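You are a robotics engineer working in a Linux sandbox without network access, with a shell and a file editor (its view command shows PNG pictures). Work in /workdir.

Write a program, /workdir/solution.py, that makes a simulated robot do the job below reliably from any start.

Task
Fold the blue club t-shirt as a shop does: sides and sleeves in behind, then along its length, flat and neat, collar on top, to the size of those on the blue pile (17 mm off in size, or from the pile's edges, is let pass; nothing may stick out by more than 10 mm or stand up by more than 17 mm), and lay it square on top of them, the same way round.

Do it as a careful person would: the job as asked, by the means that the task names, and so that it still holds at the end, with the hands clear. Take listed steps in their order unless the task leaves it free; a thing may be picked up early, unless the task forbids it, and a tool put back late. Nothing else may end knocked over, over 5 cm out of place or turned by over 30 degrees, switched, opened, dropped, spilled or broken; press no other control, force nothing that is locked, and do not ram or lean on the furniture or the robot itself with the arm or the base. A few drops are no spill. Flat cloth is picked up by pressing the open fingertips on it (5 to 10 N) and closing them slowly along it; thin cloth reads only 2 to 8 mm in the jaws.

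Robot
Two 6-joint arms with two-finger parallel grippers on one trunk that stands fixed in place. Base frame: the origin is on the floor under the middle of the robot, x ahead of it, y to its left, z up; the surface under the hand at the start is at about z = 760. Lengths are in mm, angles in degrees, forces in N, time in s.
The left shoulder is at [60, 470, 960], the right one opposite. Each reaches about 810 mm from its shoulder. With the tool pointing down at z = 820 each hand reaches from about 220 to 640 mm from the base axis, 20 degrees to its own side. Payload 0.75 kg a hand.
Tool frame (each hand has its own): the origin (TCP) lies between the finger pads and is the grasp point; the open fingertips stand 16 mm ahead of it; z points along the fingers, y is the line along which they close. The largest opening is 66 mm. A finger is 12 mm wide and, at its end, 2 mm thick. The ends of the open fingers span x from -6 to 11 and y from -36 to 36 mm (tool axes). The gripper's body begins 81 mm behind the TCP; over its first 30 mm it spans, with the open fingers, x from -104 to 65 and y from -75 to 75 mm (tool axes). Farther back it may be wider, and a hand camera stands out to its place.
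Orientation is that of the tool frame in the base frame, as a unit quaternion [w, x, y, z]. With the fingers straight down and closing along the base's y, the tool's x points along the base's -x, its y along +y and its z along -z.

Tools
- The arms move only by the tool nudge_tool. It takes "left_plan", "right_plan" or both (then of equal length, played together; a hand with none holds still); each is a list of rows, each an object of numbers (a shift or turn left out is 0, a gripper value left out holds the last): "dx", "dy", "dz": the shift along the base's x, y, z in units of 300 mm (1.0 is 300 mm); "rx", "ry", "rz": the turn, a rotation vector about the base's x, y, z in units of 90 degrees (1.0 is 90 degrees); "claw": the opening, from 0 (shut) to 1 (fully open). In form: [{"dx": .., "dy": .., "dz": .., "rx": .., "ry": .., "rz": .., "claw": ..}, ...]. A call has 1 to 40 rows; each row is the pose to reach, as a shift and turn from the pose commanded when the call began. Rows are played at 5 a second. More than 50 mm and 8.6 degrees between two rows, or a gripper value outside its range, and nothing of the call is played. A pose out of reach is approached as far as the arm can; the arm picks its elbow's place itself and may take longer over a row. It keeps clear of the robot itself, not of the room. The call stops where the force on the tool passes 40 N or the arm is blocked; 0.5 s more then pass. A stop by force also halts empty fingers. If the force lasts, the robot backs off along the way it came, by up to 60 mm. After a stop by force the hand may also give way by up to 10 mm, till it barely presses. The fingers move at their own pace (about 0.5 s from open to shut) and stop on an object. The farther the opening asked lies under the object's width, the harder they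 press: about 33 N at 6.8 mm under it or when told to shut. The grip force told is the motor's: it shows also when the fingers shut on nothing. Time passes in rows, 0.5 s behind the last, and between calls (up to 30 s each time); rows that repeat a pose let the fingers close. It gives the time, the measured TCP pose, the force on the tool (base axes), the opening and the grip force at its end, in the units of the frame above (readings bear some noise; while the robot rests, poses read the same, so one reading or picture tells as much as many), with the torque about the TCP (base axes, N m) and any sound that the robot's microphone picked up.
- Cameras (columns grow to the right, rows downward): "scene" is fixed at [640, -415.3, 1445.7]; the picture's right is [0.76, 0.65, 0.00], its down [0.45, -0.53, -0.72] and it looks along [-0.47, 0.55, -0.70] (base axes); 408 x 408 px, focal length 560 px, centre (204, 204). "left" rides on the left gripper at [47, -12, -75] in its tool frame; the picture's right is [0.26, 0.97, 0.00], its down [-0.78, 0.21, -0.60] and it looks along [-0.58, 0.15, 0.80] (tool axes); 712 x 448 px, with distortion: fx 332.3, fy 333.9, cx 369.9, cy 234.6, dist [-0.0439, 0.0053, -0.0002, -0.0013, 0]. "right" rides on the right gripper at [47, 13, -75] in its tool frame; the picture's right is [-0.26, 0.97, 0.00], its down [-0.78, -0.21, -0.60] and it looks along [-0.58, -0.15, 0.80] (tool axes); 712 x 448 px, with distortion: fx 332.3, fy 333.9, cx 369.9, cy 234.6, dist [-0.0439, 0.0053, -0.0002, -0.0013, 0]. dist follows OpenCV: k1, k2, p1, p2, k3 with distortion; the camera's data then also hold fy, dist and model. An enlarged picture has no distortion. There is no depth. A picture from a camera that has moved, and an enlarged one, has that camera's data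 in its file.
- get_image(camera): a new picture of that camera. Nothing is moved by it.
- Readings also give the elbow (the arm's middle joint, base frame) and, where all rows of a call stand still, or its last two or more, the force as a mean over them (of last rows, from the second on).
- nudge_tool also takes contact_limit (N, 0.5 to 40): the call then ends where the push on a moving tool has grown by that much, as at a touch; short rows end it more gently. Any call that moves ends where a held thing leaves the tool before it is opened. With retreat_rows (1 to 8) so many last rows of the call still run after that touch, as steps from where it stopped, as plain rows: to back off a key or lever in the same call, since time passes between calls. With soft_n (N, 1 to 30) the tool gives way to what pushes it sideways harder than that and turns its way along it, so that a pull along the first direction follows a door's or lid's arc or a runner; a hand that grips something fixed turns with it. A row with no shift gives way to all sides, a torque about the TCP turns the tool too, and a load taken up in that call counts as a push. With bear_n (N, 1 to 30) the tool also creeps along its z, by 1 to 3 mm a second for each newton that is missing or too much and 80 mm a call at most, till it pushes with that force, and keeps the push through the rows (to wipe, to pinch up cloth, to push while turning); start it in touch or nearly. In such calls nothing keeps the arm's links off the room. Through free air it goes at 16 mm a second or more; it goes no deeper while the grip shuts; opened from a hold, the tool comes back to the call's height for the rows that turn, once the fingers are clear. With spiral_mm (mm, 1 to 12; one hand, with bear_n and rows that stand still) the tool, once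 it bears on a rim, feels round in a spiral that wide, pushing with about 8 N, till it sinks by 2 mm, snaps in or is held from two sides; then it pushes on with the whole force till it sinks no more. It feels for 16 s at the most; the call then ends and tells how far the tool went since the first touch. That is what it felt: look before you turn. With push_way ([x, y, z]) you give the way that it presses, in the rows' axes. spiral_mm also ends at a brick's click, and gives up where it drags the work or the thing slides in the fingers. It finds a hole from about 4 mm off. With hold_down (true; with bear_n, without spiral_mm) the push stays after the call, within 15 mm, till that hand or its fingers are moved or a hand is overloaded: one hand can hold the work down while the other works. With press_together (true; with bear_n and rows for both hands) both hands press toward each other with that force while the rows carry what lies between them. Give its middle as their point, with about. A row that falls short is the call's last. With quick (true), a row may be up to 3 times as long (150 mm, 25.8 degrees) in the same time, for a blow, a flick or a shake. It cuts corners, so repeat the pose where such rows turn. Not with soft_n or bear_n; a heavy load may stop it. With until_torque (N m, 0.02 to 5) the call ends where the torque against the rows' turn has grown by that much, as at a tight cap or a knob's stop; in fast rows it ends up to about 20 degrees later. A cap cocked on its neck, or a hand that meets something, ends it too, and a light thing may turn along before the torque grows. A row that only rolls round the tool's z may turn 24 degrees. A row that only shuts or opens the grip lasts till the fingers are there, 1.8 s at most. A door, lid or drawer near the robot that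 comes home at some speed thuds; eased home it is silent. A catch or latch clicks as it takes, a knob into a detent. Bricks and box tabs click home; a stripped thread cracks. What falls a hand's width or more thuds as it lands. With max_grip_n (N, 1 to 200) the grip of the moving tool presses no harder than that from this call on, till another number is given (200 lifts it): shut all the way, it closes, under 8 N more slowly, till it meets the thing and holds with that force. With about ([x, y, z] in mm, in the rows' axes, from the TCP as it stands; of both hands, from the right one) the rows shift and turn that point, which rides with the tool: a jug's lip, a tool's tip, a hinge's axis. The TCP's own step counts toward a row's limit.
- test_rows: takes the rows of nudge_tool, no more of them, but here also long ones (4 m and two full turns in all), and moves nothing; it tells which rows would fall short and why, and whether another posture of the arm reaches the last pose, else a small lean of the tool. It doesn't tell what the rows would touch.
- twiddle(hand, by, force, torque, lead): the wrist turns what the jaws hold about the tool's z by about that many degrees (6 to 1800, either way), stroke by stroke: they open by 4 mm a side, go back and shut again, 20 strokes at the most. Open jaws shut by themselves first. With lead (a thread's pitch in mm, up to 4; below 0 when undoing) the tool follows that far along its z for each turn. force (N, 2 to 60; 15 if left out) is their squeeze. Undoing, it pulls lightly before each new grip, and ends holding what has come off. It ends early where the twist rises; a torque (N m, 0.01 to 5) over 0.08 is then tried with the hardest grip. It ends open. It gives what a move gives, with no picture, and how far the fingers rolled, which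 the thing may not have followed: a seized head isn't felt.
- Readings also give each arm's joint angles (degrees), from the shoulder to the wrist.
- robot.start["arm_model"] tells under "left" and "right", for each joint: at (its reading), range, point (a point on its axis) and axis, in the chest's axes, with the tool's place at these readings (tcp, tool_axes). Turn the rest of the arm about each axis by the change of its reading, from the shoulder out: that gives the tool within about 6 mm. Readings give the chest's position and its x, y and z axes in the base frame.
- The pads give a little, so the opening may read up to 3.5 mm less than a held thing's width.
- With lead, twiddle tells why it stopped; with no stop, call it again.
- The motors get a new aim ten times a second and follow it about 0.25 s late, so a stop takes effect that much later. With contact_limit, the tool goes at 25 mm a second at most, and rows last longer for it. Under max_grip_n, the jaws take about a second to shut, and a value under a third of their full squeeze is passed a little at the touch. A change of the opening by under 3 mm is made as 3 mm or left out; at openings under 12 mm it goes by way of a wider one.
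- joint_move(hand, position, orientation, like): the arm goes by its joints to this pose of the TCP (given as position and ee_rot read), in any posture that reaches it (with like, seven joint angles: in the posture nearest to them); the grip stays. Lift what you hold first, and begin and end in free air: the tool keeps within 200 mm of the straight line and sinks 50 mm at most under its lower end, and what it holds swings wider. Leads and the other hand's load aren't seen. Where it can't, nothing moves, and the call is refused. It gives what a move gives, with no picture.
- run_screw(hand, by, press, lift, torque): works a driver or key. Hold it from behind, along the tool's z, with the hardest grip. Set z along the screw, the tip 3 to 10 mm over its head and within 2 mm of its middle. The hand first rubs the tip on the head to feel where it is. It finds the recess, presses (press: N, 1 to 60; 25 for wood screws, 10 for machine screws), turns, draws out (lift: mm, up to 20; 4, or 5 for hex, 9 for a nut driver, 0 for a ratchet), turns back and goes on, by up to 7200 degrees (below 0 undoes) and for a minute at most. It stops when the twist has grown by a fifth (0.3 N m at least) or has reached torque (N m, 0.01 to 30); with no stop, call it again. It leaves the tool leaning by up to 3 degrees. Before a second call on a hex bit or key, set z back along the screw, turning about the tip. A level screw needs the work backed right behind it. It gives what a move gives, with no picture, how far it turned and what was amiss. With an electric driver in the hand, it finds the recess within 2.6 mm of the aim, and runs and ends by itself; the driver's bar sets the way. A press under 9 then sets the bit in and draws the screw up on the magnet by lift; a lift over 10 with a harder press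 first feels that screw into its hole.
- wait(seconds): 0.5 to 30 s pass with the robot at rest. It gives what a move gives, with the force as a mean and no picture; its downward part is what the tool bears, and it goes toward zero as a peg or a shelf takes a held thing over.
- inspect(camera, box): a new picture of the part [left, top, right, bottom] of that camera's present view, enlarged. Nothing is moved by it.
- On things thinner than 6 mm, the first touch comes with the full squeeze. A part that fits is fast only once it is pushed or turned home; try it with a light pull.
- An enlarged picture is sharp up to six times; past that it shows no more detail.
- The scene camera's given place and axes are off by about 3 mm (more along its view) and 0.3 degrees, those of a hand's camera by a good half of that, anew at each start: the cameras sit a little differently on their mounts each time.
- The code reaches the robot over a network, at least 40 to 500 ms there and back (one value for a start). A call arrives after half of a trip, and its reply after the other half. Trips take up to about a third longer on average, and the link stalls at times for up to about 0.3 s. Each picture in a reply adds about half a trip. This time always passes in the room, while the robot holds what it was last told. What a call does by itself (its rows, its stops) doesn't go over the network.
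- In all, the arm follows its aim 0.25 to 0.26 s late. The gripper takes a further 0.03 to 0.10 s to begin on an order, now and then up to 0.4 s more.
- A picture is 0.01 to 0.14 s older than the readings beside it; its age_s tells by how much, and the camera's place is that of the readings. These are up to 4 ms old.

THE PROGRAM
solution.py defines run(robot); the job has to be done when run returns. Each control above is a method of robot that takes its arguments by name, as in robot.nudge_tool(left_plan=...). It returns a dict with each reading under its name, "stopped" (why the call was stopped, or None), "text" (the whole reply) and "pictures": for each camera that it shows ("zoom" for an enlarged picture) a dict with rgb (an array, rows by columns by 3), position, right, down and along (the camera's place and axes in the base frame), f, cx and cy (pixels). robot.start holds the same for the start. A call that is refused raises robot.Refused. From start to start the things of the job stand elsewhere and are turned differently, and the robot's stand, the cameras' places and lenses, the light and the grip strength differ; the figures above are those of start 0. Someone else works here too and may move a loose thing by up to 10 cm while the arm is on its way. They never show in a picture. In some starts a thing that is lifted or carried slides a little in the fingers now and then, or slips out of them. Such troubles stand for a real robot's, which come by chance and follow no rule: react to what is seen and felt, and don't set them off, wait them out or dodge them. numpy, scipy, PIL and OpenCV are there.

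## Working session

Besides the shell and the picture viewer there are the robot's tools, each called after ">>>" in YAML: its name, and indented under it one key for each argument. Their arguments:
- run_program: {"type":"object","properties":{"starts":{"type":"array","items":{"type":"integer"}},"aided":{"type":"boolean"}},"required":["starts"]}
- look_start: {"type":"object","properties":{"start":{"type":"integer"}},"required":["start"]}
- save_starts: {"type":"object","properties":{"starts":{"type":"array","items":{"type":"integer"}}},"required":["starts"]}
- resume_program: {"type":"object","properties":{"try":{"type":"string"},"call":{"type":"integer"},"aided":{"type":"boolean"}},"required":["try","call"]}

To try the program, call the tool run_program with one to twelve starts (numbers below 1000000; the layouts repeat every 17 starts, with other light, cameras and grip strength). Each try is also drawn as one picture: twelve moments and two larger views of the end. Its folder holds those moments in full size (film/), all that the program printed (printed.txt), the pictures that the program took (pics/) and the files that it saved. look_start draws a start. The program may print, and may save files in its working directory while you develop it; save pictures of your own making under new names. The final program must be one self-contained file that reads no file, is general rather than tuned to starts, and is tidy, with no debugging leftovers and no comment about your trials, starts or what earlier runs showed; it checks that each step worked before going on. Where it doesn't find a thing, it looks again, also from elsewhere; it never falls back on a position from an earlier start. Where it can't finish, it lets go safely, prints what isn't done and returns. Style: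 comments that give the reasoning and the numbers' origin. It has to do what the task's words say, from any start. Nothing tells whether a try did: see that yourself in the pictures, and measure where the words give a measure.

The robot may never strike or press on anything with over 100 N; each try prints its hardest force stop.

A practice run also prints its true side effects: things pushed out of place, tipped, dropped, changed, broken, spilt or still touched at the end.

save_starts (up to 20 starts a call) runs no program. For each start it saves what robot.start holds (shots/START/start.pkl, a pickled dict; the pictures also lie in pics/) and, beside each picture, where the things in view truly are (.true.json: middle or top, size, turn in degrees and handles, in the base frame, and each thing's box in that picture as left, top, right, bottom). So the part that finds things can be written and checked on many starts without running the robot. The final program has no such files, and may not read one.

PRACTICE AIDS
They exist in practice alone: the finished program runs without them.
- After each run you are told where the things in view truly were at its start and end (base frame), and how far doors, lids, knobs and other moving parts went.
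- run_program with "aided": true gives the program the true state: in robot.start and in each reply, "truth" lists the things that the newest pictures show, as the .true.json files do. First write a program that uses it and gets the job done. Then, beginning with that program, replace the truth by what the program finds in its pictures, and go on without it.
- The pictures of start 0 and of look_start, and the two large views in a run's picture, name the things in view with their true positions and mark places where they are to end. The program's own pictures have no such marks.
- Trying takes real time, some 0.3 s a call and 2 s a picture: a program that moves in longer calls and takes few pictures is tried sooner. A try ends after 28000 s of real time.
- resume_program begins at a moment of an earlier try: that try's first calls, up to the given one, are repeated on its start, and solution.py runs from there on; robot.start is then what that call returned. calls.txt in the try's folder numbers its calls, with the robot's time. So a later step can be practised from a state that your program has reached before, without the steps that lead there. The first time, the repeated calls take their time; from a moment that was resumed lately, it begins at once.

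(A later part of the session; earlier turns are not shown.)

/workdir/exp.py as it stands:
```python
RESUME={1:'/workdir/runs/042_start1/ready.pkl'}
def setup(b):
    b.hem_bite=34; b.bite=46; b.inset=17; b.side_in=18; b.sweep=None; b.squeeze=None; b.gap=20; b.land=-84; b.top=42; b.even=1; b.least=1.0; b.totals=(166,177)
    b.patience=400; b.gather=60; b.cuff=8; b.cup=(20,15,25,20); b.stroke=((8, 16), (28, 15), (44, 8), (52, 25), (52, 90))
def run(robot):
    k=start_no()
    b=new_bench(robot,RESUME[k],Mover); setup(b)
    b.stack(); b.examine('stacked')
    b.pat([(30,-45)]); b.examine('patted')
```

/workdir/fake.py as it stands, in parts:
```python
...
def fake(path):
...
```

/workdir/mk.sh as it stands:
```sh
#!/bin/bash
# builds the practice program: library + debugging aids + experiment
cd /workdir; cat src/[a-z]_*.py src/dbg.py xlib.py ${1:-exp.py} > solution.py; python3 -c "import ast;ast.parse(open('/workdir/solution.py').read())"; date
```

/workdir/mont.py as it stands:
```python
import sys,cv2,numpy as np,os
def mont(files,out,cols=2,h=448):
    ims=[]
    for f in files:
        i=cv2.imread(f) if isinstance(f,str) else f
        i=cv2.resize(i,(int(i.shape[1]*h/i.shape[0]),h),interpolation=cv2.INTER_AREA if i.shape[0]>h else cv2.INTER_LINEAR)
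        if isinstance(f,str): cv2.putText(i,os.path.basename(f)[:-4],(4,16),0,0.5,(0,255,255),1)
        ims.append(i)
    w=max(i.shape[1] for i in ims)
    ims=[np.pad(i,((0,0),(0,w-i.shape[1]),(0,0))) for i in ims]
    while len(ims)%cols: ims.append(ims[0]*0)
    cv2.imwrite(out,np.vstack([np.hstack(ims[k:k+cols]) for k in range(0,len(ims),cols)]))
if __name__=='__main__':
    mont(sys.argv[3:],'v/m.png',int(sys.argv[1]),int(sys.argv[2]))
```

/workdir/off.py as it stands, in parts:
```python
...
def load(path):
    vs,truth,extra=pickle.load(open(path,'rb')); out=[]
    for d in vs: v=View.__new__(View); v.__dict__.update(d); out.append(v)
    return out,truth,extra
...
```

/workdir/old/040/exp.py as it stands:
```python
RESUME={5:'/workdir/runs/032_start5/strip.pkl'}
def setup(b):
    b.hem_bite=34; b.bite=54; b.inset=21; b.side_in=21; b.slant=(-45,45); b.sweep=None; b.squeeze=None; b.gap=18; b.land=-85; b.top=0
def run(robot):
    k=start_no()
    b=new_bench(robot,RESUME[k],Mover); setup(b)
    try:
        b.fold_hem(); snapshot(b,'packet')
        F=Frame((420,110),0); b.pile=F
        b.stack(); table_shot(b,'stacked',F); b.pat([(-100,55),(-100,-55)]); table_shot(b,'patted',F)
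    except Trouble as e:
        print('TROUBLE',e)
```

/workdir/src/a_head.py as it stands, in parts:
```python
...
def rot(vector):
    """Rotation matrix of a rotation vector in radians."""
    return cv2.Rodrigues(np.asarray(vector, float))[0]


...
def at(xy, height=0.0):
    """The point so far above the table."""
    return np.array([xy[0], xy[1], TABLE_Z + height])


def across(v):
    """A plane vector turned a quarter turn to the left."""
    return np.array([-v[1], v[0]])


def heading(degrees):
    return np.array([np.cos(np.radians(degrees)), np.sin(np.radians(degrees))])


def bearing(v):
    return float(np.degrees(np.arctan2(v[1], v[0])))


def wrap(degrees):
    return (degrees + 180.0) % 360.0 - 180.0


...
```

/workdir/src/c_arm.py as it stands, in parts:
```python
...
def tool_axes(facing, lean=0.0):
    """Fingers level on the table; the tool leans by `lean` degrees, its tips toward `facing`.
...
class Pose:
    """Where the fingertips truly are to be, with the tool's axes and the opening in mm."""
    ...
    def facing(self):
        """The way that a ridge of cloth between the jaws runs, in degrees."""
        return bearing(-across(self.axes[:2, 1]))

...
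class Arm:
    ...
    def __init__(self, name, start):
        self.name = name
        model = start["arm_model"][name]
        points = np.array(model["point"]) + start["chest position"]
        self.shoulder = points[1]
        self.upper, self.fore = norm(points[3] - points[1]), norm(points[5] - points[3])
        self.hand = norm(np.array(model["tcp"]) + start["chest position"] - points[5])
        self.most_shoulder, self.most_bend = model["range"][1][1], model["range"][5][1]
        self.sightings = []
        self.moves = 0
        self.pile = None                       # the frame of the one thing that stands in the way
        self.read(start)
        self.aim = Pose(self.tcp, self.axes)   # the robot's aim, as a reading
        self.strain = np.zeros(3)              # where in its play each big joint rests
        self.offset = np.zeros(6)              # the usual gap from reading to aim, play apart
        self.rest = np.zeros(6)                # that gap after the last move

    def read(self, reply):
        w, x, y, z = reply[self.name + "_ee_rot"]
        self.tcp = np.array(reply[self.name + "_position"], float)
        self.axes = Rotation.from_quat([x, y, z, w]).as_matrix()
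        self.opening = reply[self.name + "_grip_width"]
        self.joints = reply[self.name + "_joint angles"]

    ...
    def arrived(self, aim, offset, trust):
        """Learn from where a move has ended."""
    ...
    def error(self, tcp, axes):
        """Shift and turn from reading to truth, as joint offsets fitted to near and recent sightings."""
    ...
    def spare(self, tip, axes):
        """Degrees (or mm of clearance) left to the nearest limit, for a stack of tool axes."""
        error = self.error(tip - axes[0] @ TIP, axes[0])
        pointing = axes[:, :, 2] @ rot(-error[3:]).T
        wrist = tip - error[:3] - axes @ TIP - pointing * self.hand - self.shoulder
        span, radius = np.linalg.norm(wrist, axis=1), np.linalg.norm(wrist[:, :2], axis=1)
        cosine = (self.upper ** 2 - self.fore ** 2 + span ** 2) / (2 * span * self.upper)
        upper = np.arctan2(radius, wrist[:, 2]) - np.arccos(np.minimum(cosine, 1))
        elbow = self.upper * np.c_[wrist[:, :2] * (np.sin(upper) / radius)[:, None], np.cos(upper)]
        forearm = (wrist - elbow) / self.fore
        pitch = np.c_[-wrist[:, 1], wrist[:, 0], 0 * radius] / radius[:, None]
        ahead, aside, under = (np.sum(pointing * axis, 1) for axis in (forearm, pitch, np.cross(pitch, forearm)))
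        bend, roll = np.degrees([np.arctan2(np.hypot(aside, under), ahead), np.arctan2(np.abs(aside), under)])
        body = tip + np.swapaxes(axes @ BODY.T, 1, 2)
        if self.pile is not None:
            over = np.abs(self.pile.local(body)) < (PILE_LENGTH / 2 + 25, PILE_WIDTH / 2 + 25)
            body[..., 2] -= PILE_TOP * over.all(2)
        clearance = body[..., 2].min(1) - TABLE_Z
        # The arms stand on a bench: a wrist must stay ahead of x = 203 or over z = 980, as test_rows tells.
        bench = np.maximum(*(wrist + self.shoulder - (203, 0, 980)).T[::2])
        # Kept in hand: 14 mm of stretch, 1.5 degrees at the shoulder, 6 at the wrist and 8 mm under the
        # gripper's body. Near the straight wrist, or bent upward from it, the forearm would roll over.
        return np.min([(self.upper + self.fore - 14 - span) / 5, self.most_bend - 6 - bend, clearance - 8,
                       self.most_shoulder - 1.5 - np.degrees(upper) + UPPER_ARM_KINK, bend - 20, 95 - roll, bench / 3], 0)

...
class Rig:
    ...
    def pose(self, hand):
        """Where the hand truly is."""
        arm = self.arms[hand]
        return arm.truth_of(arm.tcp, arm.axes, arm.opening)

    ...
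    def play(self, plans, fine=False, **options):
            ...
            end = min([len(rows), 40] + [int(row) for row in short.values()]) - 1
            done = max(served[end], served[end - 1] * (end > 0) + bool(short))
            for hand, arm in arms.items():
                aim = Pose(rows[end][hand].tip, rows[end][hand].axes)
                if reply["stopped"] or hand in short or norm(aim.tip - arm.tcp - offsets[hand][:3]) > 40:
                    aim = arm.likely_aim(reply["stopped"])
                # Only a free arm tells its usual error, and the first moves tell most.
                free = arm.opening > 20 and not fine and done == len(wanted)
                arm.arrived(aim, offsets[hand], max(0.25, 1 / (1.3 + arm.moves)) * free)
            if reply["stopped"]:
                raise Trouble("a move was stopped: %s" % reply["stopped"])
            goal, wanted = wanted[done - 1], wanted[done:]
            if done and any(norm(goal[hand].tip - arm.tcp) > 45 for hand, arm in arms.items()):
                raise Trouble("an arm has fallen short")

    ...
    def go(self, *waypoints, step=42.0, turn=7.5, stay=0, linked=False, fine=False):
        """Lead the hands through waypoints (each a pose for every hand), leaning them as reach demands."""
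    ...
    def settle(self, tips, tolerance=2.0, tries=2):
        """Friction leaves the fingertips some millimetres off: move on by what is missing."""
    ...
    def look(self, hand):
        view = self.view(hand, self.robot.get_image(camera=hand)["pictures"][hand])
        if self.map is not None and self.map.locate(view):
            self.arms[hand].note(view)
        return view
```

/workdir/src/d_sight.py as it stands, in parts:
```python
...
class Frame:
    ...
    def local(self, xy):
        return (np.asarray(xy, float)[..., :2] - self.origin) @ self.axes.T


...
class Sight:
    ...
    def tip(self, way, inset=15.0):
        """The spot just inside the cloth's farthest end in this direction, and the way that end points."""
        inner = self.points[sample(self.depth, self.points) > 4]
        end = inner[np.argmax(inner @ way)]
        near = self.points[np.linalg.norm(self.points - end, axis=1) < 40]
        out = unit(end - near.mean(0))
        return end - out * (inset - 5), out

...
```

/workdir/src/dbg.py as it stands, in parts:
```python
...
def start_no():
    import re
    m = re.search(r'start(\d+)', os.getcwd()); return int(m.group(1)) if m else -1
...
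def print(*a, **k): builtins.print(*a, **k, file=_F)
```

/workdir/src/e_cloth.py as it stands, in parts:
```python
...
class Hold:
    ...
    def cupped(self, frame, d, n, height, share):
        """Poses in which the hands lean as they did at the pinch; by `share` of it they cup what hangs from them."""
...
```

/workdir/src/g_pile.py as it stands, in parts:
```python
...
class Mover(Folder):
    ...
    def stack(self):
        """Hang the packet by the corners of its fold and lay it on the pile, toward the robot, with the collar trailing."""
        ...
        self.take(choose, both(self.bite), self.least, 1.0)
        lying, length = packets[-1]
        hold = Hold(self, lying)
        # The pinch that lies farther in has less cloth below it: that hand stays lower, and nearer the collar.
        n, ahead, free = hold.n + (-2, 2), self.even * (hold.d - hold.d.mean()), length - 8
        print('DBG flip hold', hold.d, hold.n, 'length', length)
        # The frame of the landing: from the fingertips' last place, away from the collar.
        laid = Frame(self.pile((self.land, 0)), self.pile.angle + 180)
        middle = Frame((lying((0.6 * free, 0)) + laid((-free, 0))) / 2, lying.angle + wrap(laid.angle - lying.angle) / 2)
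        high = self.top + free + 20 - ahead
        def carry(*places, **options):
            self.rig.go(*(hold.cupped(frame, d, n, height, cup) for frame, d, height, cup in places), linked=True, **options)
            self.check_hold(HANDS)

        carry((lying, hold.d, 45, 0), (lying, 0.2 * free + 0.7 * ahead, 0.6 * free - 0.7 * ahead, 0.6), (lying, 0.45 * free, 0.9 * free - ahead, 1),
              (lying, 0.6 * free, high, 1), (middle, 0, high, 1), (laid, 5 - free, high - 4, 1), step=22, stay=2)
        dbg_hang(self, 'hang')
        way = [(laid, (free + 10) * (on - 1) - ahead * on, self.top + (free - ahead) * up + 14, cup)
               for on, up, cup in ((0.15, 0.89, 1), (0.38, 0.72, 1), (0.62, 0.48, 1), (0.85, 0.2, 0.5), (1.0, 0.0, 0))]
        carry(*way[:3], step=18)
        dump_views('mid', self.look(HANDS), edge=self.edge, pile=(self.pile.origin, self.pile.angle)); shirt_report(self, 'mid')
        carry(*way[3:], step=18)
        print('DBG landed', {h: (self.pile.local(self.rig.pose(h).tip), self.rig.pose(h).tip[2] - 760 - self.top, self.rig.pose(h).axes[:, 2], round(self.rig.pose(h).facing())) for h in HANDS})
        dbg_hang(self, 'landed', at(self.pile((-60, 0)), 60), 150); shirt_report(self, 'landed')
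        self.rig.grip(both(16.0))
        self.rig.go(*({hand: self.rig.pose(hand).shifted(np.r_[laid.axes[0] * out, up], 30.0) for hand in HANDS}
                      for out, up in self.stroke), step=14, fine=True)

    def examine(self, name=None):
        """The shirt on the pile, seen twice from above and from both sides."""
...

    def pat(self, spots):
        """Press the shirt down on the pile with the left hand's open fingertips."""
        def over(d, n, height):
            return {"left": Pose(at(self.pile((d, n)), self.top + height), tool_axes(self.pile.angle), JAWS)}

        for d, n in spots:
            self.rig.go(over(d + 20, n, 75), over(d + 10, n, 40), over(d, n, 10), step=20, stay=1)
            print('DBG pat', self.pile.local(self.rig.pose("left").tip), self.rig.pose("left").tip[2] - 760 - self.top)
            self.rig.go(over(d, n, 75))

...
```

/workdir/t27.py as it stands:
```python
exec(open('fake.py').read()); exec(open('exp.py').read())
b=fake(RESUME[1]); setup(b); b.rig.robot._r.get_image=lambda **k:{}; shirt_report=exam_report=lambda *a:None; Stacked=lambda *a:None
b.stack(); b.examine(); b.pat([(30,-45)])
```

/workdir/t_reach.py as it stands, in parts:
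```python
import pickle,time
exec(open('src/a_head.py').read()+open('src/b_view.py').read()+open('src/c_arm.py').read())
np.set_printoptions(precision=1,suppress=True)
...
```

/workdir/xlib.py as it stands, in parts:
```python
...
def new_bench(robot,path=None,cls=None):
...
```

```bash
cd /workdir && python3 - <<'E'
p='src/c_arm.py'; s=open(p).read()
s=s.replace('''        body = tip + np.swapaxes''','''        hinge, fingers = np.cross(forearm, pointing), axes[:, :, 1] @ rot(-error[3:]).T
        twist = np.degrees(np.arctan2(np.sum(fingers * np.cross(hinge, pointing), 1), np.sum(fingers * hinge, 1)))
        body = tip + np.swapaxes''')
s=s.replace("self.most_bend - 6 - bend, clearance - 8,","self.most_bend - 6 - bend, 169 - np.abs(twist), clearance - 8,")
s=s.replace('''        self.moves = 0
''','''        self.moves = 0
        self.unsure = False                    # of the aim, after a move that has fallen short
''')
s=s.replace('''                arm.arrived(aim, offsets[hand], max(0.25, 1 / (1.3 + arm.moves)) * free)
''','''                trust = 1.0 if arm.unsure and not (short or reply["stopped"]) else max(0.25, 1 / (1.3 + arm.moves)) * free
                arm.arrived(aim, offsets[hand], trust)
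                arm.unsure = hand in short or arm.unsure and bool(short)
''')
open(p,'w').write(s)
p='src/g_pile.py'; s=open(p).read()
s=s.replace('''0.6 * free - 0.7 * ahead, 0.6), (lying, 0.45 * free, 0.9 * free - ahead, 1),
              (lying, 0.6 * free, high, 1), (middle, 0, high, 1),''','''0.6 * free - 0.7 * ahead, 0), (lying, 0.45 * free, 0.9 * free - ahead, self.early),
              (lying, 0.6 * free, high, self.early), (middle, 0, high, 1),''')
s=s.replace('''        carry(*way[3:], step=18)
''','''        carry(*way[3:], step=18)
        self.rig.settle({hand: pose.tip for hand, pose in hold.cupped(*way[-1][:2], n, *way[-1][2:]).items()}, 2.5, 1)
''')
open(p,'w').write(s)
E
sed -i 's/b.land=-84/b.land=-80; b.early=0.3/; s/; b.examine(.patted.)//; s/    b.pat(.*//' exp.py
cat >> t27.py <<'E'
L=b.rig.arms['left']
E
python3 t27.py | cut -c1-230 | sed -n 9,22p; python3 -c "
import pickle
d=pickle.load(open('/workdir/runs/042_start1/ready.pkl','rb')); print(d['model']['arm_model']['left']['range'])"
```

```text
DBG flip hold [12.8 20.2] [-77.6  78.8] length 220.65384615384616
   #136 t=16.6 real=0 n=39  l:[549.2, 243.7, 1044.8] w=3 F=0 r:[542.0, 80.6, 1033.6] w=3 F=0 spare {'left': 0.0, 'right': 0.1} gap 23 l f-76 l58 r f-115 l57
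   #137 t=19.5 real=0 n=11  l:[423.9, 247.0, 930.3] w=3 F=0 r:[424.7, 87.5, 929.2] w=3 F=0 spare {'left': 6.6, 'right': 0.3} gap 97 l f-76 l58 r f-105 l28
   #138 t=22.0 real=0 n=9  l:[343.3, 253.4, 831.3] w=3 F=0 r:[344.9, 83.0, 831.4] w=3 F=0 spare {'left': 9.6, 'right': 0.1} gap 60 l f-91 l27 r f-92 l10
DBG landed {'left': (array([-83.7,  79.5]), np.float64(13.978491544979534), array([ 0. , -0.5, -0.9]), -92), 'right': (array([-76.3, -80.8]), np.float64(14.027552280860505), array([ 0.1,  0.1, -1. ]), -92)}
   #139 t=22.9 real=0 n=1  l:[343.3, 253.4, 831.3] w=16.0 F=0 r:[344.9, 83.0, 831.4] w=16.0 F=0 spare {'left': 15.4, 'right': 0.3} gap 60 l f-91 l27 r f-92 l10
   #140 t=26.2 real=0 n=13  l:[291.3, 254.8, 921.3] w=30.0 F=0 r:[292.9, 84.3, 921.4] w=30.0 F=0 spare {'left': 12.8, 'right': 0.4} gap 60 l f-91 l27 r f-92 l10
   #141 t=30.7 real=0 n=19  l:[412.3, 183.7, 1137.5] w=66.0 F=0 r:[377.9, -299.6, 1175.7] w=66.0 F=0 spare {'left': 9.7, 'right': 0.2} gap 66 l f-164 l26 r f10 l5
   #142 t=34.8 real=0 n=17  l:[344.4, 207.6, 1124.8] w=66.0 F=0 r:[377.9, -299.6, 1175.7] w=66.0 F=0 spare {'left': 2.2, 'right': 0.2} gap 274 l f-39 l8 r f10 l5
   #143 t=37.699999999999996 real=0 n=11  l:[432.3, 438.1, 1006.1] w=66.0 F=0 r:[368.6, -141.3, 964.1] w=66.0 F=0 spare {'left': 11.1, 'right': 9.0} gap 330 l f-91 l15 r f79 l38
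   #144 t=39.199999999999996 real=0 n=4  r:[368.6, -141.3, 814.2] w=66.0 F=0 spare {'right': 6.1} gap 999 r f79 l37
   #145 t=42.9 real=0 n=15  r:[377.9, -299.6, 1175.7] w=66.0 F=0 spare {'right': 0.2} gap 999 r f10 l5
   #146 t=48.0 real=0 n=22  l:[456.5, 120.6, 828.0] w=66.0 F=0 spare {'left': 6.4} gap 999 l f-1 l0
DBG pat [ 30. -45.] 10.0
[[-175.0, 175.0], [-104.0, 70.0], [0.0, 0.0], [2.0, 178.0], [-175.0, 175.0], [-105.0, 126.0], [-175.0, 175.0]]
```

```bash
cd /workdir && sed -i 's/self.most_bend - 6 - bend/self.most_bend - 9 - bend/' src/c_arm.py && cat > t31.py <<'E'
exec(open('fake.py').read()); exec(open('exp.py').read())
for early in (0,0.3):
    b=fake(RESUME[1]); setup(b); b.early=early; b.rig.robot._r.get_image=lambda **k:{}; shirt_report=exam_report=lambda *a:None; Stacked=lambda *a:None
    play=b.rig.play
    def pl(plans,*a,**k):
        if len(plans)==2 and len(plans['left'])>25:
            for l,r in list(zip(plans['left'],plans['right']))[::3]: print('   ',l.tip,round(l.facing()),l.axes[:,2].round(2).tolist(),'|',r.tip,round(r.facing()),r.axes[:,2].round(2).tolist())
        return play(plans,*a,**k)
    b.rig.play=pl; b.stack()
E
python3 t31.py | grep -v '#' | cut -c1-200
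```

```text
DBG packet [ 396.1 -113.7] -84 width [189.5 189.5 183.  179.5 177.5 179. ] fold [-109.5 -106.5 -107.5 -104.  -103.5] collar [ 99.5 107.  112.5 107.5 106.  104.  103.5 103.  113.  115.  114.  114.  114
DBG spots [-77.5  79. ] [13. 20.]
DBG pinch {'left': (array([-0.1,  0.2,  1.1]), 3, 6, 28), 'right': (array([-0.2, -0.2,  1.2]), 3, 6, 8)}
DBG flip hold [12.8 20.2] [-77.6  78.8] length 220.65384615384616
    [307.6 -30.3 783. ] 6 [0.46, 0.08, -0.88] | [465.8 -19.8 783.1] 6 [0.13, 0.0, -0.99]
    [307.9 -41.2 839.1] 6 [0.46, 0.08, -0.88] | [467.9 -29.6 837. ] 6 [0.13, 0.01, -0.99]
    [309.7 -57.3 890.2] 6 [0.46, 0.08, -0.88] | [469.6 -44.4 885. ] 6 [0.12, -0.0, -0.99]
    [314.4 -98.9 938.9] 6 [0.54, -0.1, -0.84] | [473.9 -82.1 932. ] 6 [0.12, -0.0, -0.99]
    [ 317.4 -125.4  988.4] 5 [0.6, -0.25, -0.76] | [ 476.7 -107.4  981. ] 6 [0.13, 0.01, -0.99]
    [ 319.6 -144.4 1038.3] 3 [0.65, -0.37, -0.66] | [ 478.9 -126.4 1031. ] 6 [0.15, 0.02, -0.99]
    [ 348.9  -88.5 1038.3] -7 [0.69, -0.33, -0.64] | [ 492.9 -101.2 1031. ] -8 [0.13, 0.22, -0.97]
    [ 378.1  -32.5 1038.3] -16 [0.74, -0.29, -0.61] | [ 507.  -76. 1031.] -24 [0.11, 0.38, -0.92]
    [ 407.4   23.5 1038.3] -23 [0.78, -0.27, -0.56] | [ 521.   -50.9 1031. ] -43 [0.12, 0.53, -0.84]
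    [ 439.7   78.  1037.9] -33 [0.78, -0.34, -0.53] | [ 532.4  -21.4 1030.6] -63 [0.18, 0.62, -0.77]
    [ 478.   129.5 1036.7] -49 [0.63, -0.49, -0.6] | [ 538.6   16.5 1029.4] -81 [0.3, 0.66, -0.69]
    [ 516.3  181.1 1035.5] -62 [0.52, -0.68, -0.53] | [ 544.8   54.4 1028.2] -99 [0.44, 0.67, -0.6]
    [ 554.6  232.7 1034.3] -77 [0.33, -0.78, -0.53] | [ 551.    92.4 1027. ] -116 [0.57, 0.63, -0.53]
DBG landed {'left': (array([-83.7,  79.5]), np.float64(13.978491544979534), array([ 0. , -0.5, -0.9]), -92), 'right': (array([-76.3, -80.8]), np.float64(14.027552280860505), array([ 0.1,  0.1, -1. ]),
DBG packet [ 396.1 -113.7] -84 width [189.5 189.5 183.  179.5 177.5 179. ] fold [-109.5 -106.5 -107.5 -104.  -103.5] collar [ 99.5 107.  112.5 107.5 106.  104.  103.5 103.  113.  115.  114.  114.  114
DBG spots [-77.5  79. ] [13. 20.]
DBG pinch {'left': (array([-0.1,  0.2,  1.1]), 3, 6, 28), 'right': (array([-0.2, -0.2,  1.2]), 3, 6, 8)}
DBG flip hold [12.8 20.2] [-77.6  78.8] length 220.65384615384616
    [307.6 -30.3 783. ] 6 [0.46, 0.08, -0.88] | [465.8 -19.8 783.1] 6 [0.13, 0.0, -0.99]
    [307.9 -41.2 839.1] 6 [0.46, 0.08, -0.88] | [467.9 -29.6 837. ] 6 [0.13, 0.01, -0.99]
    [309.7 -57.3 890.2] 6 [0.46, 0.08, -0.88] | [469.6 -44.4 885. ] 6 [0.12, -0.0, -0.99]
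    [316.6 -98.6 938.9] 10 [0.64, -0.06, -0.77] | [471.6 -82.4 932. ] 3 [0.02, 0.06, -1.0]
    [ 320.4 -125.1  988.4] 10 [0.73, -0.19, -0.66] | [ 473.7 -107.7  981. ] 2 [0.01, 0.1, -0.99]
    [ 322.5 -144.1 1038.3] 8 [0.77, -0.31, -0.55] | [ 475.9 -126.7 1031. ] 3 [0.05, 0.13, -0.99]
    [ 351.   -88.2 1038.3] -4 [0.78, -0.29, -0.55] | [ 490.8 -101.5 1031. ] -11 [0.05, 0.3, -0.95]
    [ 379.5  -32.3 1038.3] -13 [0.79, -0.28, -0.55] | [ 505.6  -76.2 1031. ] -27 [0.07, 0.43, -0.9]
    [ 408.    23.5 1038.3] -22 [0.8, -0.27, -0.54] | [ 520.5  -50.9 1031. ] -45 [0.1, 0.54, -0.84]
    [ 439.7   78.  1037.9] -33 [0.78, -0.34, -0.53] | [ 532.4  -21.4 1030.6] -63 [0.18, 0.62, -0.77]
    [ 478.   129.5 1036.7] -49 [0.63, -0.49, -0.6] | [ 538.6   16.5 1029.4] -81 [0.3, 0.66, -0.69]
    [ 516.3  181.1 1035.5] -62 [0.52, -0.68, -0.53] | [ 544.8   54.4 1028.2] -99 [0.44, 0.67, -0.6]
    [ 554.6  232.7 1034.3] -77 [0.33, -0.78, -0.53] | [ 551.    92.4 1027. ] -116 [0.57, 0.63, -0.53]
DBG landed {'left': (array([-83.7,  79.5]), np.float64(13.978491544979534), array([ 0. , -0.5, -0.9]), -92), 'right': (array([-76.3, -80.8]), np.float64(14.027552280860505), array([ 0.1,  0.1, -1. ]),
```

```bash
cd /workdir && python3 - <<'E'
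p='src/g_pile.py'; s=open(p).read()
s=s.replace("(lying, 0.2 * free + 0.7 * ahead,","(lying, 0.17 * free + 0.7 * ahead,").replace("(lying, 0.45 * free, 0.9","(lying, 0.28 * free, 0.9").replace("(lying, 0.6 * free, high, self.early)","(lying, 0.3 * free, high, self.early)").replace("lying((0.6 * free, 0))","lying((0.3 * free, 0))")
open(p,'w').write(s)
E
sed -i 's/b.early=0.3/b.early=0/' exp.py; python3 t27.py | cut -c1-230 | sed -n 10,12p; ./mk.sh
```

```text
   #136 t=15.8 real=0 n=35  l:[549.2, 243.7, 1044.8] w=3 F=0 r:[542.0, 80.6, 1033.6] w=3 F=0 spare {'left': 0.2, 'right': 0.0} gap 17 l f-76 l58 r f-115 l57
   #137 t=18.700000000000003 real=0 n=11  l:[423.9, 247.0, 930.3] w=3 F=0 r:[424.7, 87.5, 929.2] w=3 F=0 spare {'left': 6.6, 'right': 0.3} gap 97 l f-76 l58 r f-105 l28
   #138 t=21.200000000000003 real=0 n=9  l:[343.3, 253.4, 831.3] w=3 F=0 r:[344.9, 83.0, 831.4] w=3 F=0 spare {'left': 9.6, 'right': 0.1} gap 60 l f-91 l27 r f-92 l10
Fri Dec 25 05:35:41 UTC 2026
```

>>> resume_program:
  try: "042_start1"
  call: 130
  aided: true

```text
start 1: the program ran to its end; ended at 354 s after 29 calls; force stops 0; side effects: club pile was pushed out of place; picture: runs/045_start1/film.png
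truly, at the start (base frame, mm): blue club t-shirt middle [395.0, 77.0, 782.0], its own corners (two of the hem, then the upper outer ends) [[450.0, 80.0, 763.0], [389.0, 73.0, 762.0], [389.0, 147.0, 761.0], [392.0, -46.0, 761.0]], the middle of its top edge [340.0, 62.0, 762.0], 22% lying open; folded club t-shirt middle [445.0, 362.0, 791.0], turned -61.0 degrees; folded club t-shirt middle [451.0, 366.0, 770.0], turned -64.0 degrees
truly, at the end (base frame, mm): blue club t-shirt middle [413.0, 160.0, 816.0], its own corners (two of the hem, then the upper outer ends) [[473.0, 183.0, 809.0], [495.0, 74.0, 804.0], [437.0, 169.0, 814.0], [469.0, 137.0, 825.0]], the middle of its top edge [524.0, 144.0, 803.0], 28% lying open; folded club t-shirt middle [427.0, 165.0, 791.0], turned -92.0 degrees; folded club t-shirt middle [436.0, 175.0, 770.0], turned -92.0 degrees
```

```bash
cd /workdir; D=$(ls -d runs/* | sort -V | tail -1); grep -v '^   #' $D/log.txt | cut -c1-300; grep 'out of reach' $D/log.txt | cut -c1-300; python3 mont.py 2 400 $D/z_landed.png $D/stacked.png
```

```text
DBG packet [ 396.1 -113.7] -84 width [189.5 189.5 183.  179.5 177.5 179. ] fold [-109.5 -106.5 -107.5 -104.  -103.5] collar [ 99.5 107.  112.5 107.5 106.  104.  103.5 103.  113.  115.  114.  114.  114. ]
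DBG spots [-77.5  79. ] [13. 20.]
DBG pinch {'left': (array([ 0.8, -3.8,  6.7]), 6.6, 6, 28), 'right': (array([ 5.7, -0.7,  6.3]), 7.7, 6, 8)}
DBG flip hold [16.9 21.4] [-77.1  84.6] length 220.65384615384616
hang own [[539, 189, 857], [553, 100, 837], [538, 172, 926], [564, 137, 898], [594, 150, 837]] top 1057.0 w [5.4, 7.0]
mid corners [[-14.0, 81.0], [1.0, -88.0], [126.0, -80.0], [101.0, 95.0]] own [[58.0, 25.0], [95.0, -68.0], [24.0, 5.0], [68.0, -17.0]] neck [123.9  -2.2] top 145.0
DBG landed {'left': (array([-83.3,  77.5]), np.float64(14.189729782986092), array([-0. , -0.5, -0.9]), -92), 'right': (array([-77.8, -85.9]), np.float64(11.922432227136824), array([ 0.2,  0.1, -1. ]), -93)}
landed own [[475, 185, 809], [497, 78, 805], [438, 170, 815], [472, 140, 826], [531, 152, 803]] top 840.0 w [5.4, 7.4]
landed corners [[-81.0, -99.0], [100.0, -97.0], [93.0, 86.0], [-87.0, 95.0]] own [[49.0, 20.0], [74.0, -87.0], [13.0, 4.0], [47.0, -25.0]] neck [106.1 -11.7] top 38.0
EXAM stacked min [-116. -112.] max [108.  94.] h 38.0 cork [-60.  -2.] white 4244.0 located [1, 1, 1, 1]
stacked pile [(array([427., 165.]), -2.0, 0, 791.0), (array([436., 175.]), -2.0, 0, 770.0)] seen [425.2 166.5  -1.5]
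stacked corners [[-107.0, -93.0], [91.0, -102.0], [90.0, 81.0], [-112.0, 85.0]] own [[45.0, 20.0], [71.0, -89.0], [10.0, 4.0], [43.0, -27.0]] neck [ 97.7 -17.6] top 38.0
```

View /workdir/v/m.png

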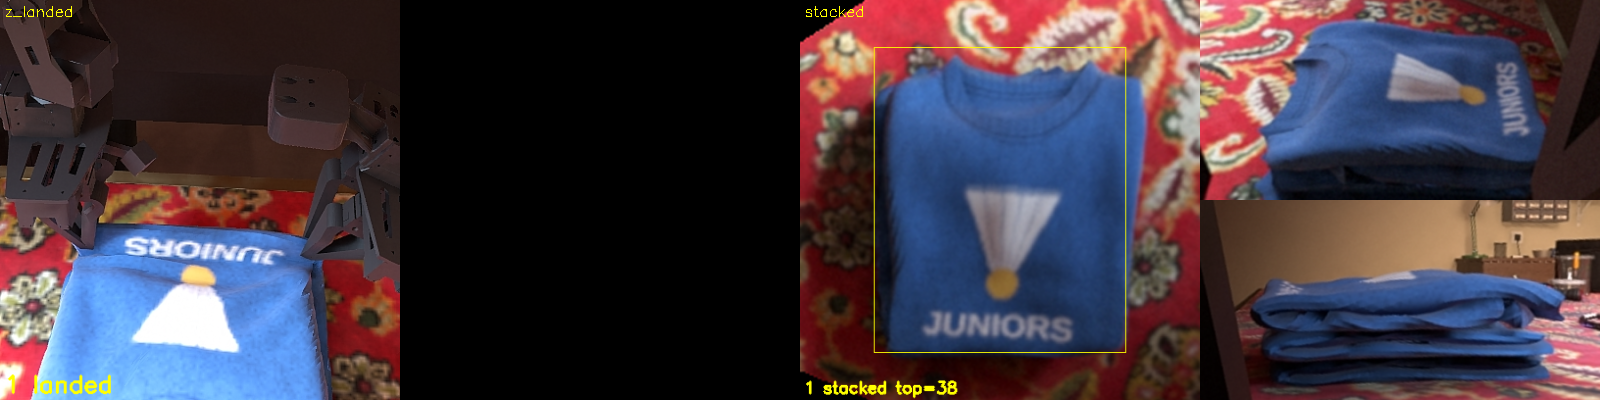

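```bash
cd /workdir && python3 - <<'E'
p='src/g_pile.py'; s=open(p).read()
s=s.replace('''    def pat(self''','''    def nudge(self, way, along, start, end, height=40.0):
        """Push one edge of the shirt on the pile in, from `start` to `end`; `way` points out of that edge."""
        rig, pile, out = self.rig, self.pile, heading(way)
        straight = bearing(pile(out * end) - rig.arms["left"].shoulder[:2])
        facing = straight + wrap(2 * (pile.angle + way - straight)) / 2

        def beside(far, above):
            return {"left": Pose(at(pile(out * (far + 7) + across(out) * along), above), tool_axes(facing), 56.0)}

        rig.go(beside(start + 18, 130))
        rig.look("left")
        rig.go(beside(start + 16, height))
        rig.settle({"left": beside(start + 10, height)["left"].tip}, 1.5, 1)
        rig.go(beside(end, height), step=8, fine=True)
        rig.settle({"left": beside(end, height)["left"].tip}, 1.5, 1)
        print('DBG nudged', way, along, start, end, pile.local(rig.pose("left").tip), rig.pose("left").tip[2] - 760)
        rig.go(beside(end + 14, height + 4), beside(end + 20, 130), fine=True)

    def pat(self''')
open(p,'w').write(s)
E
cat > exp.py <<'E'
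RESUME={1:'/workdir/runs/042_start1/ready.pkl'}
def setup(b):
    b.hem_bite=34; b.bite=46; b.inset=17; b.side_in=18; b.sweep=None; b.squeeze=None; b.gap=20; b.land=-84; b.early=0; b.top=42; b.even=1; b.least=1.0; b.totals=(166,177)
    b.patience=400; b.gather=60; b.cuff=8; b.cup=(20,15,25,20); b.stroke=((6, 16), (14, 32), (20, 90))
def run(robot):
    k=start_no()
    b=new_bench(robot,RESUME[k],Mover); setup(b)
    b.stack(); S=b.examine('stacked')
    n=S.points[:,1]; side=1 if n.max()>-n.min() else -1
    b.nudge(90*side,-55*side,(n*side).max(),93); S=b.examine('side')
    d=-S.points[:,0].min()
    b.nudge(180,0,d,d-12,44); b.examine('nose')
E
cat > t27.py <<'E'
exec(open('fake.py').read()); exec(open('exp.py').read())
b=fake(RESUME[1]); setup(b); b.rig.robot._r.get_image=lambda **k:{}; shirt_report=exam_report=lambda *a:None; Stacked=lambda *a:None
b.nudge(-90,55,110,93); b.nudge(90,-55,110,93); b.nudge(180,0,120,108,44)
E
python3 t27.py | cut -c1-200; ./mk.sh
```

```text
   #131 t=2.5 real=0 n=9  l:[474.9, 29.4, 906.1] w=56.0 F=0 spare {'left': 0.0} gap 999 l f-91 l8
   #132 t=3.8 real=0 n=3  l:[475.7, 30.6, 816.1] w=56.0 F=0 spare {'left': 0.3} gap 999 l f-91 l4
   #133 t=4.9 real=0 n=2  l:[476.0, 36.3, 816.0] w=56.0 F=0 spare {'left': 0.5} gap 999 l f-91 l4
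   #134 t=6.4 real=0 n=4  l:[477.6, 62.6, 816.0] w=56.0 F=0 spare {'left': 0.8} gap 999 l f-91 l0
DBG nudged -90 55 110 93 [  55.1 -100. ] 40.0
   #135 t=7.9 real=0 n=4  l:[475.6, 43.9, 906.1] w=56.0 F=0 spare {'left': 0.6} gap 999 l f-91 l6
   #136 t=10.0 real=0 n=7  l:[483.6, 297.5, 906.0] w=56.0 F=0 spare {'left': 4.6} gap 999 l f-91 l0
   #137 t=11.3 real=0 n=3  l:[483.6, 295.5, 816.0] w=56.0 F=0 spare {'left': 23.9} gap 999 l f-91 l0
   #138 t=12.4 real=0 n=2  l:[483.4, 289.5, 816.0] w=56.0 F=0 spare {'left': 25.8} gap 999 l f-92 l0
   #139 t=13.9 real=0 n=4  l:[482.7, 262.5, 816.0] w=56.0 F=0 spare {'left': 23.5} gap 999 l f-91 l0
DBG nudged 90 -55 110 93 [ 55. 100.] 40.0
   #140 t=15.4 real=0 n=4  l:[483.3, 282.5, 906.0] w=56.0 F=0 spare {'left': 21.3} gap 999 l f-91 l0
   #141 t=18.7 real=0 n=13  l:[282.8, 170.2, 906.0] w=56.0 F=0 spare {'left': 23.2} gap 999 l f-1 l0
   #142 t=20.0 real=0 n=3  l:[284.8, 170.1, 820.0] w=56.0 F=0 spare {'left': 27.0} gap 999 l f-1 l0
   #143 t=21.1 real=0 n=2  l:[290.6, 170.1, 820.0] w=56.0 F=0 spare {'left': 27.1} gap 999 l f0 l0
   #144 t=22.400000000000002 real=0 n=3  l:[312.8, 169.4, 820.0] w=56.0 F=0 spare {'left': 27.7} gap 999 l f-1 l0
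DBG nudged 180 0 120 108 [-114.9   -0. ] 44.0
   #145 t=23.700000000000003 real=0 n=3  l:[292.7, 169.9, 906.0] w=56.0 F=0 spare {'left': 28.7} gap 999 l f-1 l0
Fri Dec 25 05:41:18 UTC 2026
```

>>> resume_program:
  try: "042_start1"
  call: 130
  aided: true

```text
start 1: the program ran to its end; ended at 422 s after 63 calls; force stops 0; side effects: club pile was pushed out of place; picture: runs/046_start1/film.png
truly, at the start (base frame, mm): blue club t-shirt middle [395.0, 77.0, 782.0], its own corners (two of the hem, then the upper outer ends) [[450.0, 80.0, 763.0], [389.0, 73.0, 762.0], [389.0, 147.0, 761.0], [392.0, -46.0, 761.0]], the middle of its top edge [340.0, 62.0, 762.0], 22% lying open; folded club t-shirt middle [445.0, 362.0, 791.0], turned -61.0 degrees; folded club t-shirt middle [451.0, 366.0, 770.0], turned -64.0 degrees
truly, at the end (base frame, mm): blue club t-shirt middle [416.0, 162.0, 815.0], its own corners (two of the hem, then the upper outer ends) [[483.0, 193.0, 811.0], [498.0, 78.0, 803.0], [442.0, 166.0, 810.0], [475.0, 141.0, 824.0]], the middle of its top edge [534.0, 163.0, 803.0], 29% lying open; folded club t-shirt middle [427.0, 165.0, 791.0], turned -92.0 degrees; folded club t-shirt middle [436.0, 175.0, 770.0], turned -92.0 degrees
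```

```bash
cd /workdir; D=$(ls -d runs/* | sort -V | tail -1); grep -v '^   #' $D/log.txt | cut -c1-300; grep 'out of reach' $D/log.txt | cut -c1-300; python3 mont.py 2 400 $D/stacked.png $D/side.png $D/nose.png
```

```text
DBG packet [ 396.1 -113.7] -84 width [189.5 189.5 183.  179.5 177.5 179. ] fold [-109.5 -106.5 -107.5 -104.  -103.5] collar [ 99.5 107.  112.5 107.5 106.  104.  103.5 103.  113.  115.  114.  114.  114. ]
DBG spots [-77.5  79. ] [13. 20.]
DBG pinch {'left': (array([ 1. , -4.4,  6.8]), 6.2, 6, 28), 'right': (array([ 7. , -0.1,  6.2]), 7.7, 6, 8)}
DBG flip hold [17.5 20.9] [-77.   85.9] length 220.65384615384616
hang own [[539, 191, 856], [555, 90, 836], [541, 168, 923], [561, 132, 900], [581, 144, 834]] top 1054.0 w [5.1, 6.9]
mid corners [[-15.0, 83.0], [-15.0, -80.0], [127.0, -80.0], [107.0, 86.0]] own [[62.0, 26.0], [91.0, -78.0], [21.0, -2.0], [63.0, -23.0]] neck [123.9  -1.2] top 141.0
DBG landed {'left': (array([-86.9,  78.3]), np.float64(14.923847723830363), array([-0. , -0.5, -0.9]), -91), 'right': (array([-80.9, -89.4]), np.float64(13.1246574232606), array([ 0.2,  0.1, -1. ]), -93)}
landed own [[482, 193, 812], [499, 78, 808], [441, 166, 809], [471, 140, 827], [531, 161, 803]] top 837.0 w [5.1, 6.9]
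landed corners [[-90.0, 93.0], [-85.0, -101.0], [103.0, -88.0], [93.0, 89.0]] own [[56.0, 28.0], [76.0, -86.0], [16.0, -0.0], [46.0, -25.0]] neck [105.9  -2.7] top 35.0
EXAM stacked min [-114. -104.] max [114.  98.] h 38.0 cork [-54.   2.] white 4260.0 located [1, 1, 1, 1]
stacked pile [(array([427., 165.]), -2.0, 0, 791.0), (array([436., 175.]), -2.0, 0, 770.0)] seen [425.2 166.5  -1.5]
stacked corners [[-110.0, 80.0], [-98.0, -94.0], [104.0, -86.0], [92.0, 90.0]] own [[55.0, 30.0], [74.0, -85.0], [14.0, 0.0], [47.0, -23.0]] neck [105.1  -0.3] top 37.0
DBG nudged -90 55 104.0 93 [ 57.2 -99.4] 42.47425488949807
EXAM side min [-114. -104.] max [114.  98.] h 38.0 cork [-54.   2.] white 4232.0 located [1, 1, 1, 1]
side pile [(array([427., 165.]), -2.0, 0, 791.0), (array([436., 175.]), -2.0, 0, 770.0)] seen [425.2 166.5  -1.5]
side corners [[-110.0, 80.0], [-98.0, -94.0], [105.0, -84.0], [92.0, 92.0]] own [[55.0, 30.0], [73.0, -85.0], [14.0, 1.0], [48.0, -22.0]] neck [106.    1.7] top 37.0
DBG nudged 180 0 114.0 102.0 [-108.6    0.3] 42.447094593737006
EXAM nose min [-110. -104.] max [116.  98.] h 38.0 cork [-52.   2.] white 4024.0 located [1, 1, 1, 1]
nose pile [(array([427., 165.]), -2.0, 0, 791.0), (array([436., 175.]), -2.0, 0, 770.0)] seen [425.2 166.5  -1.5]
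nose corners [[-108.0, 78.0], [-97.0, -94.0], [106.0, -85.0], [92.0, 92.0]] own [[55.0, 30.0], [74.0, -84.0], [15.0, 2.0], [49.0, -22.0]] neck [107.    1.7] top 38.0
```

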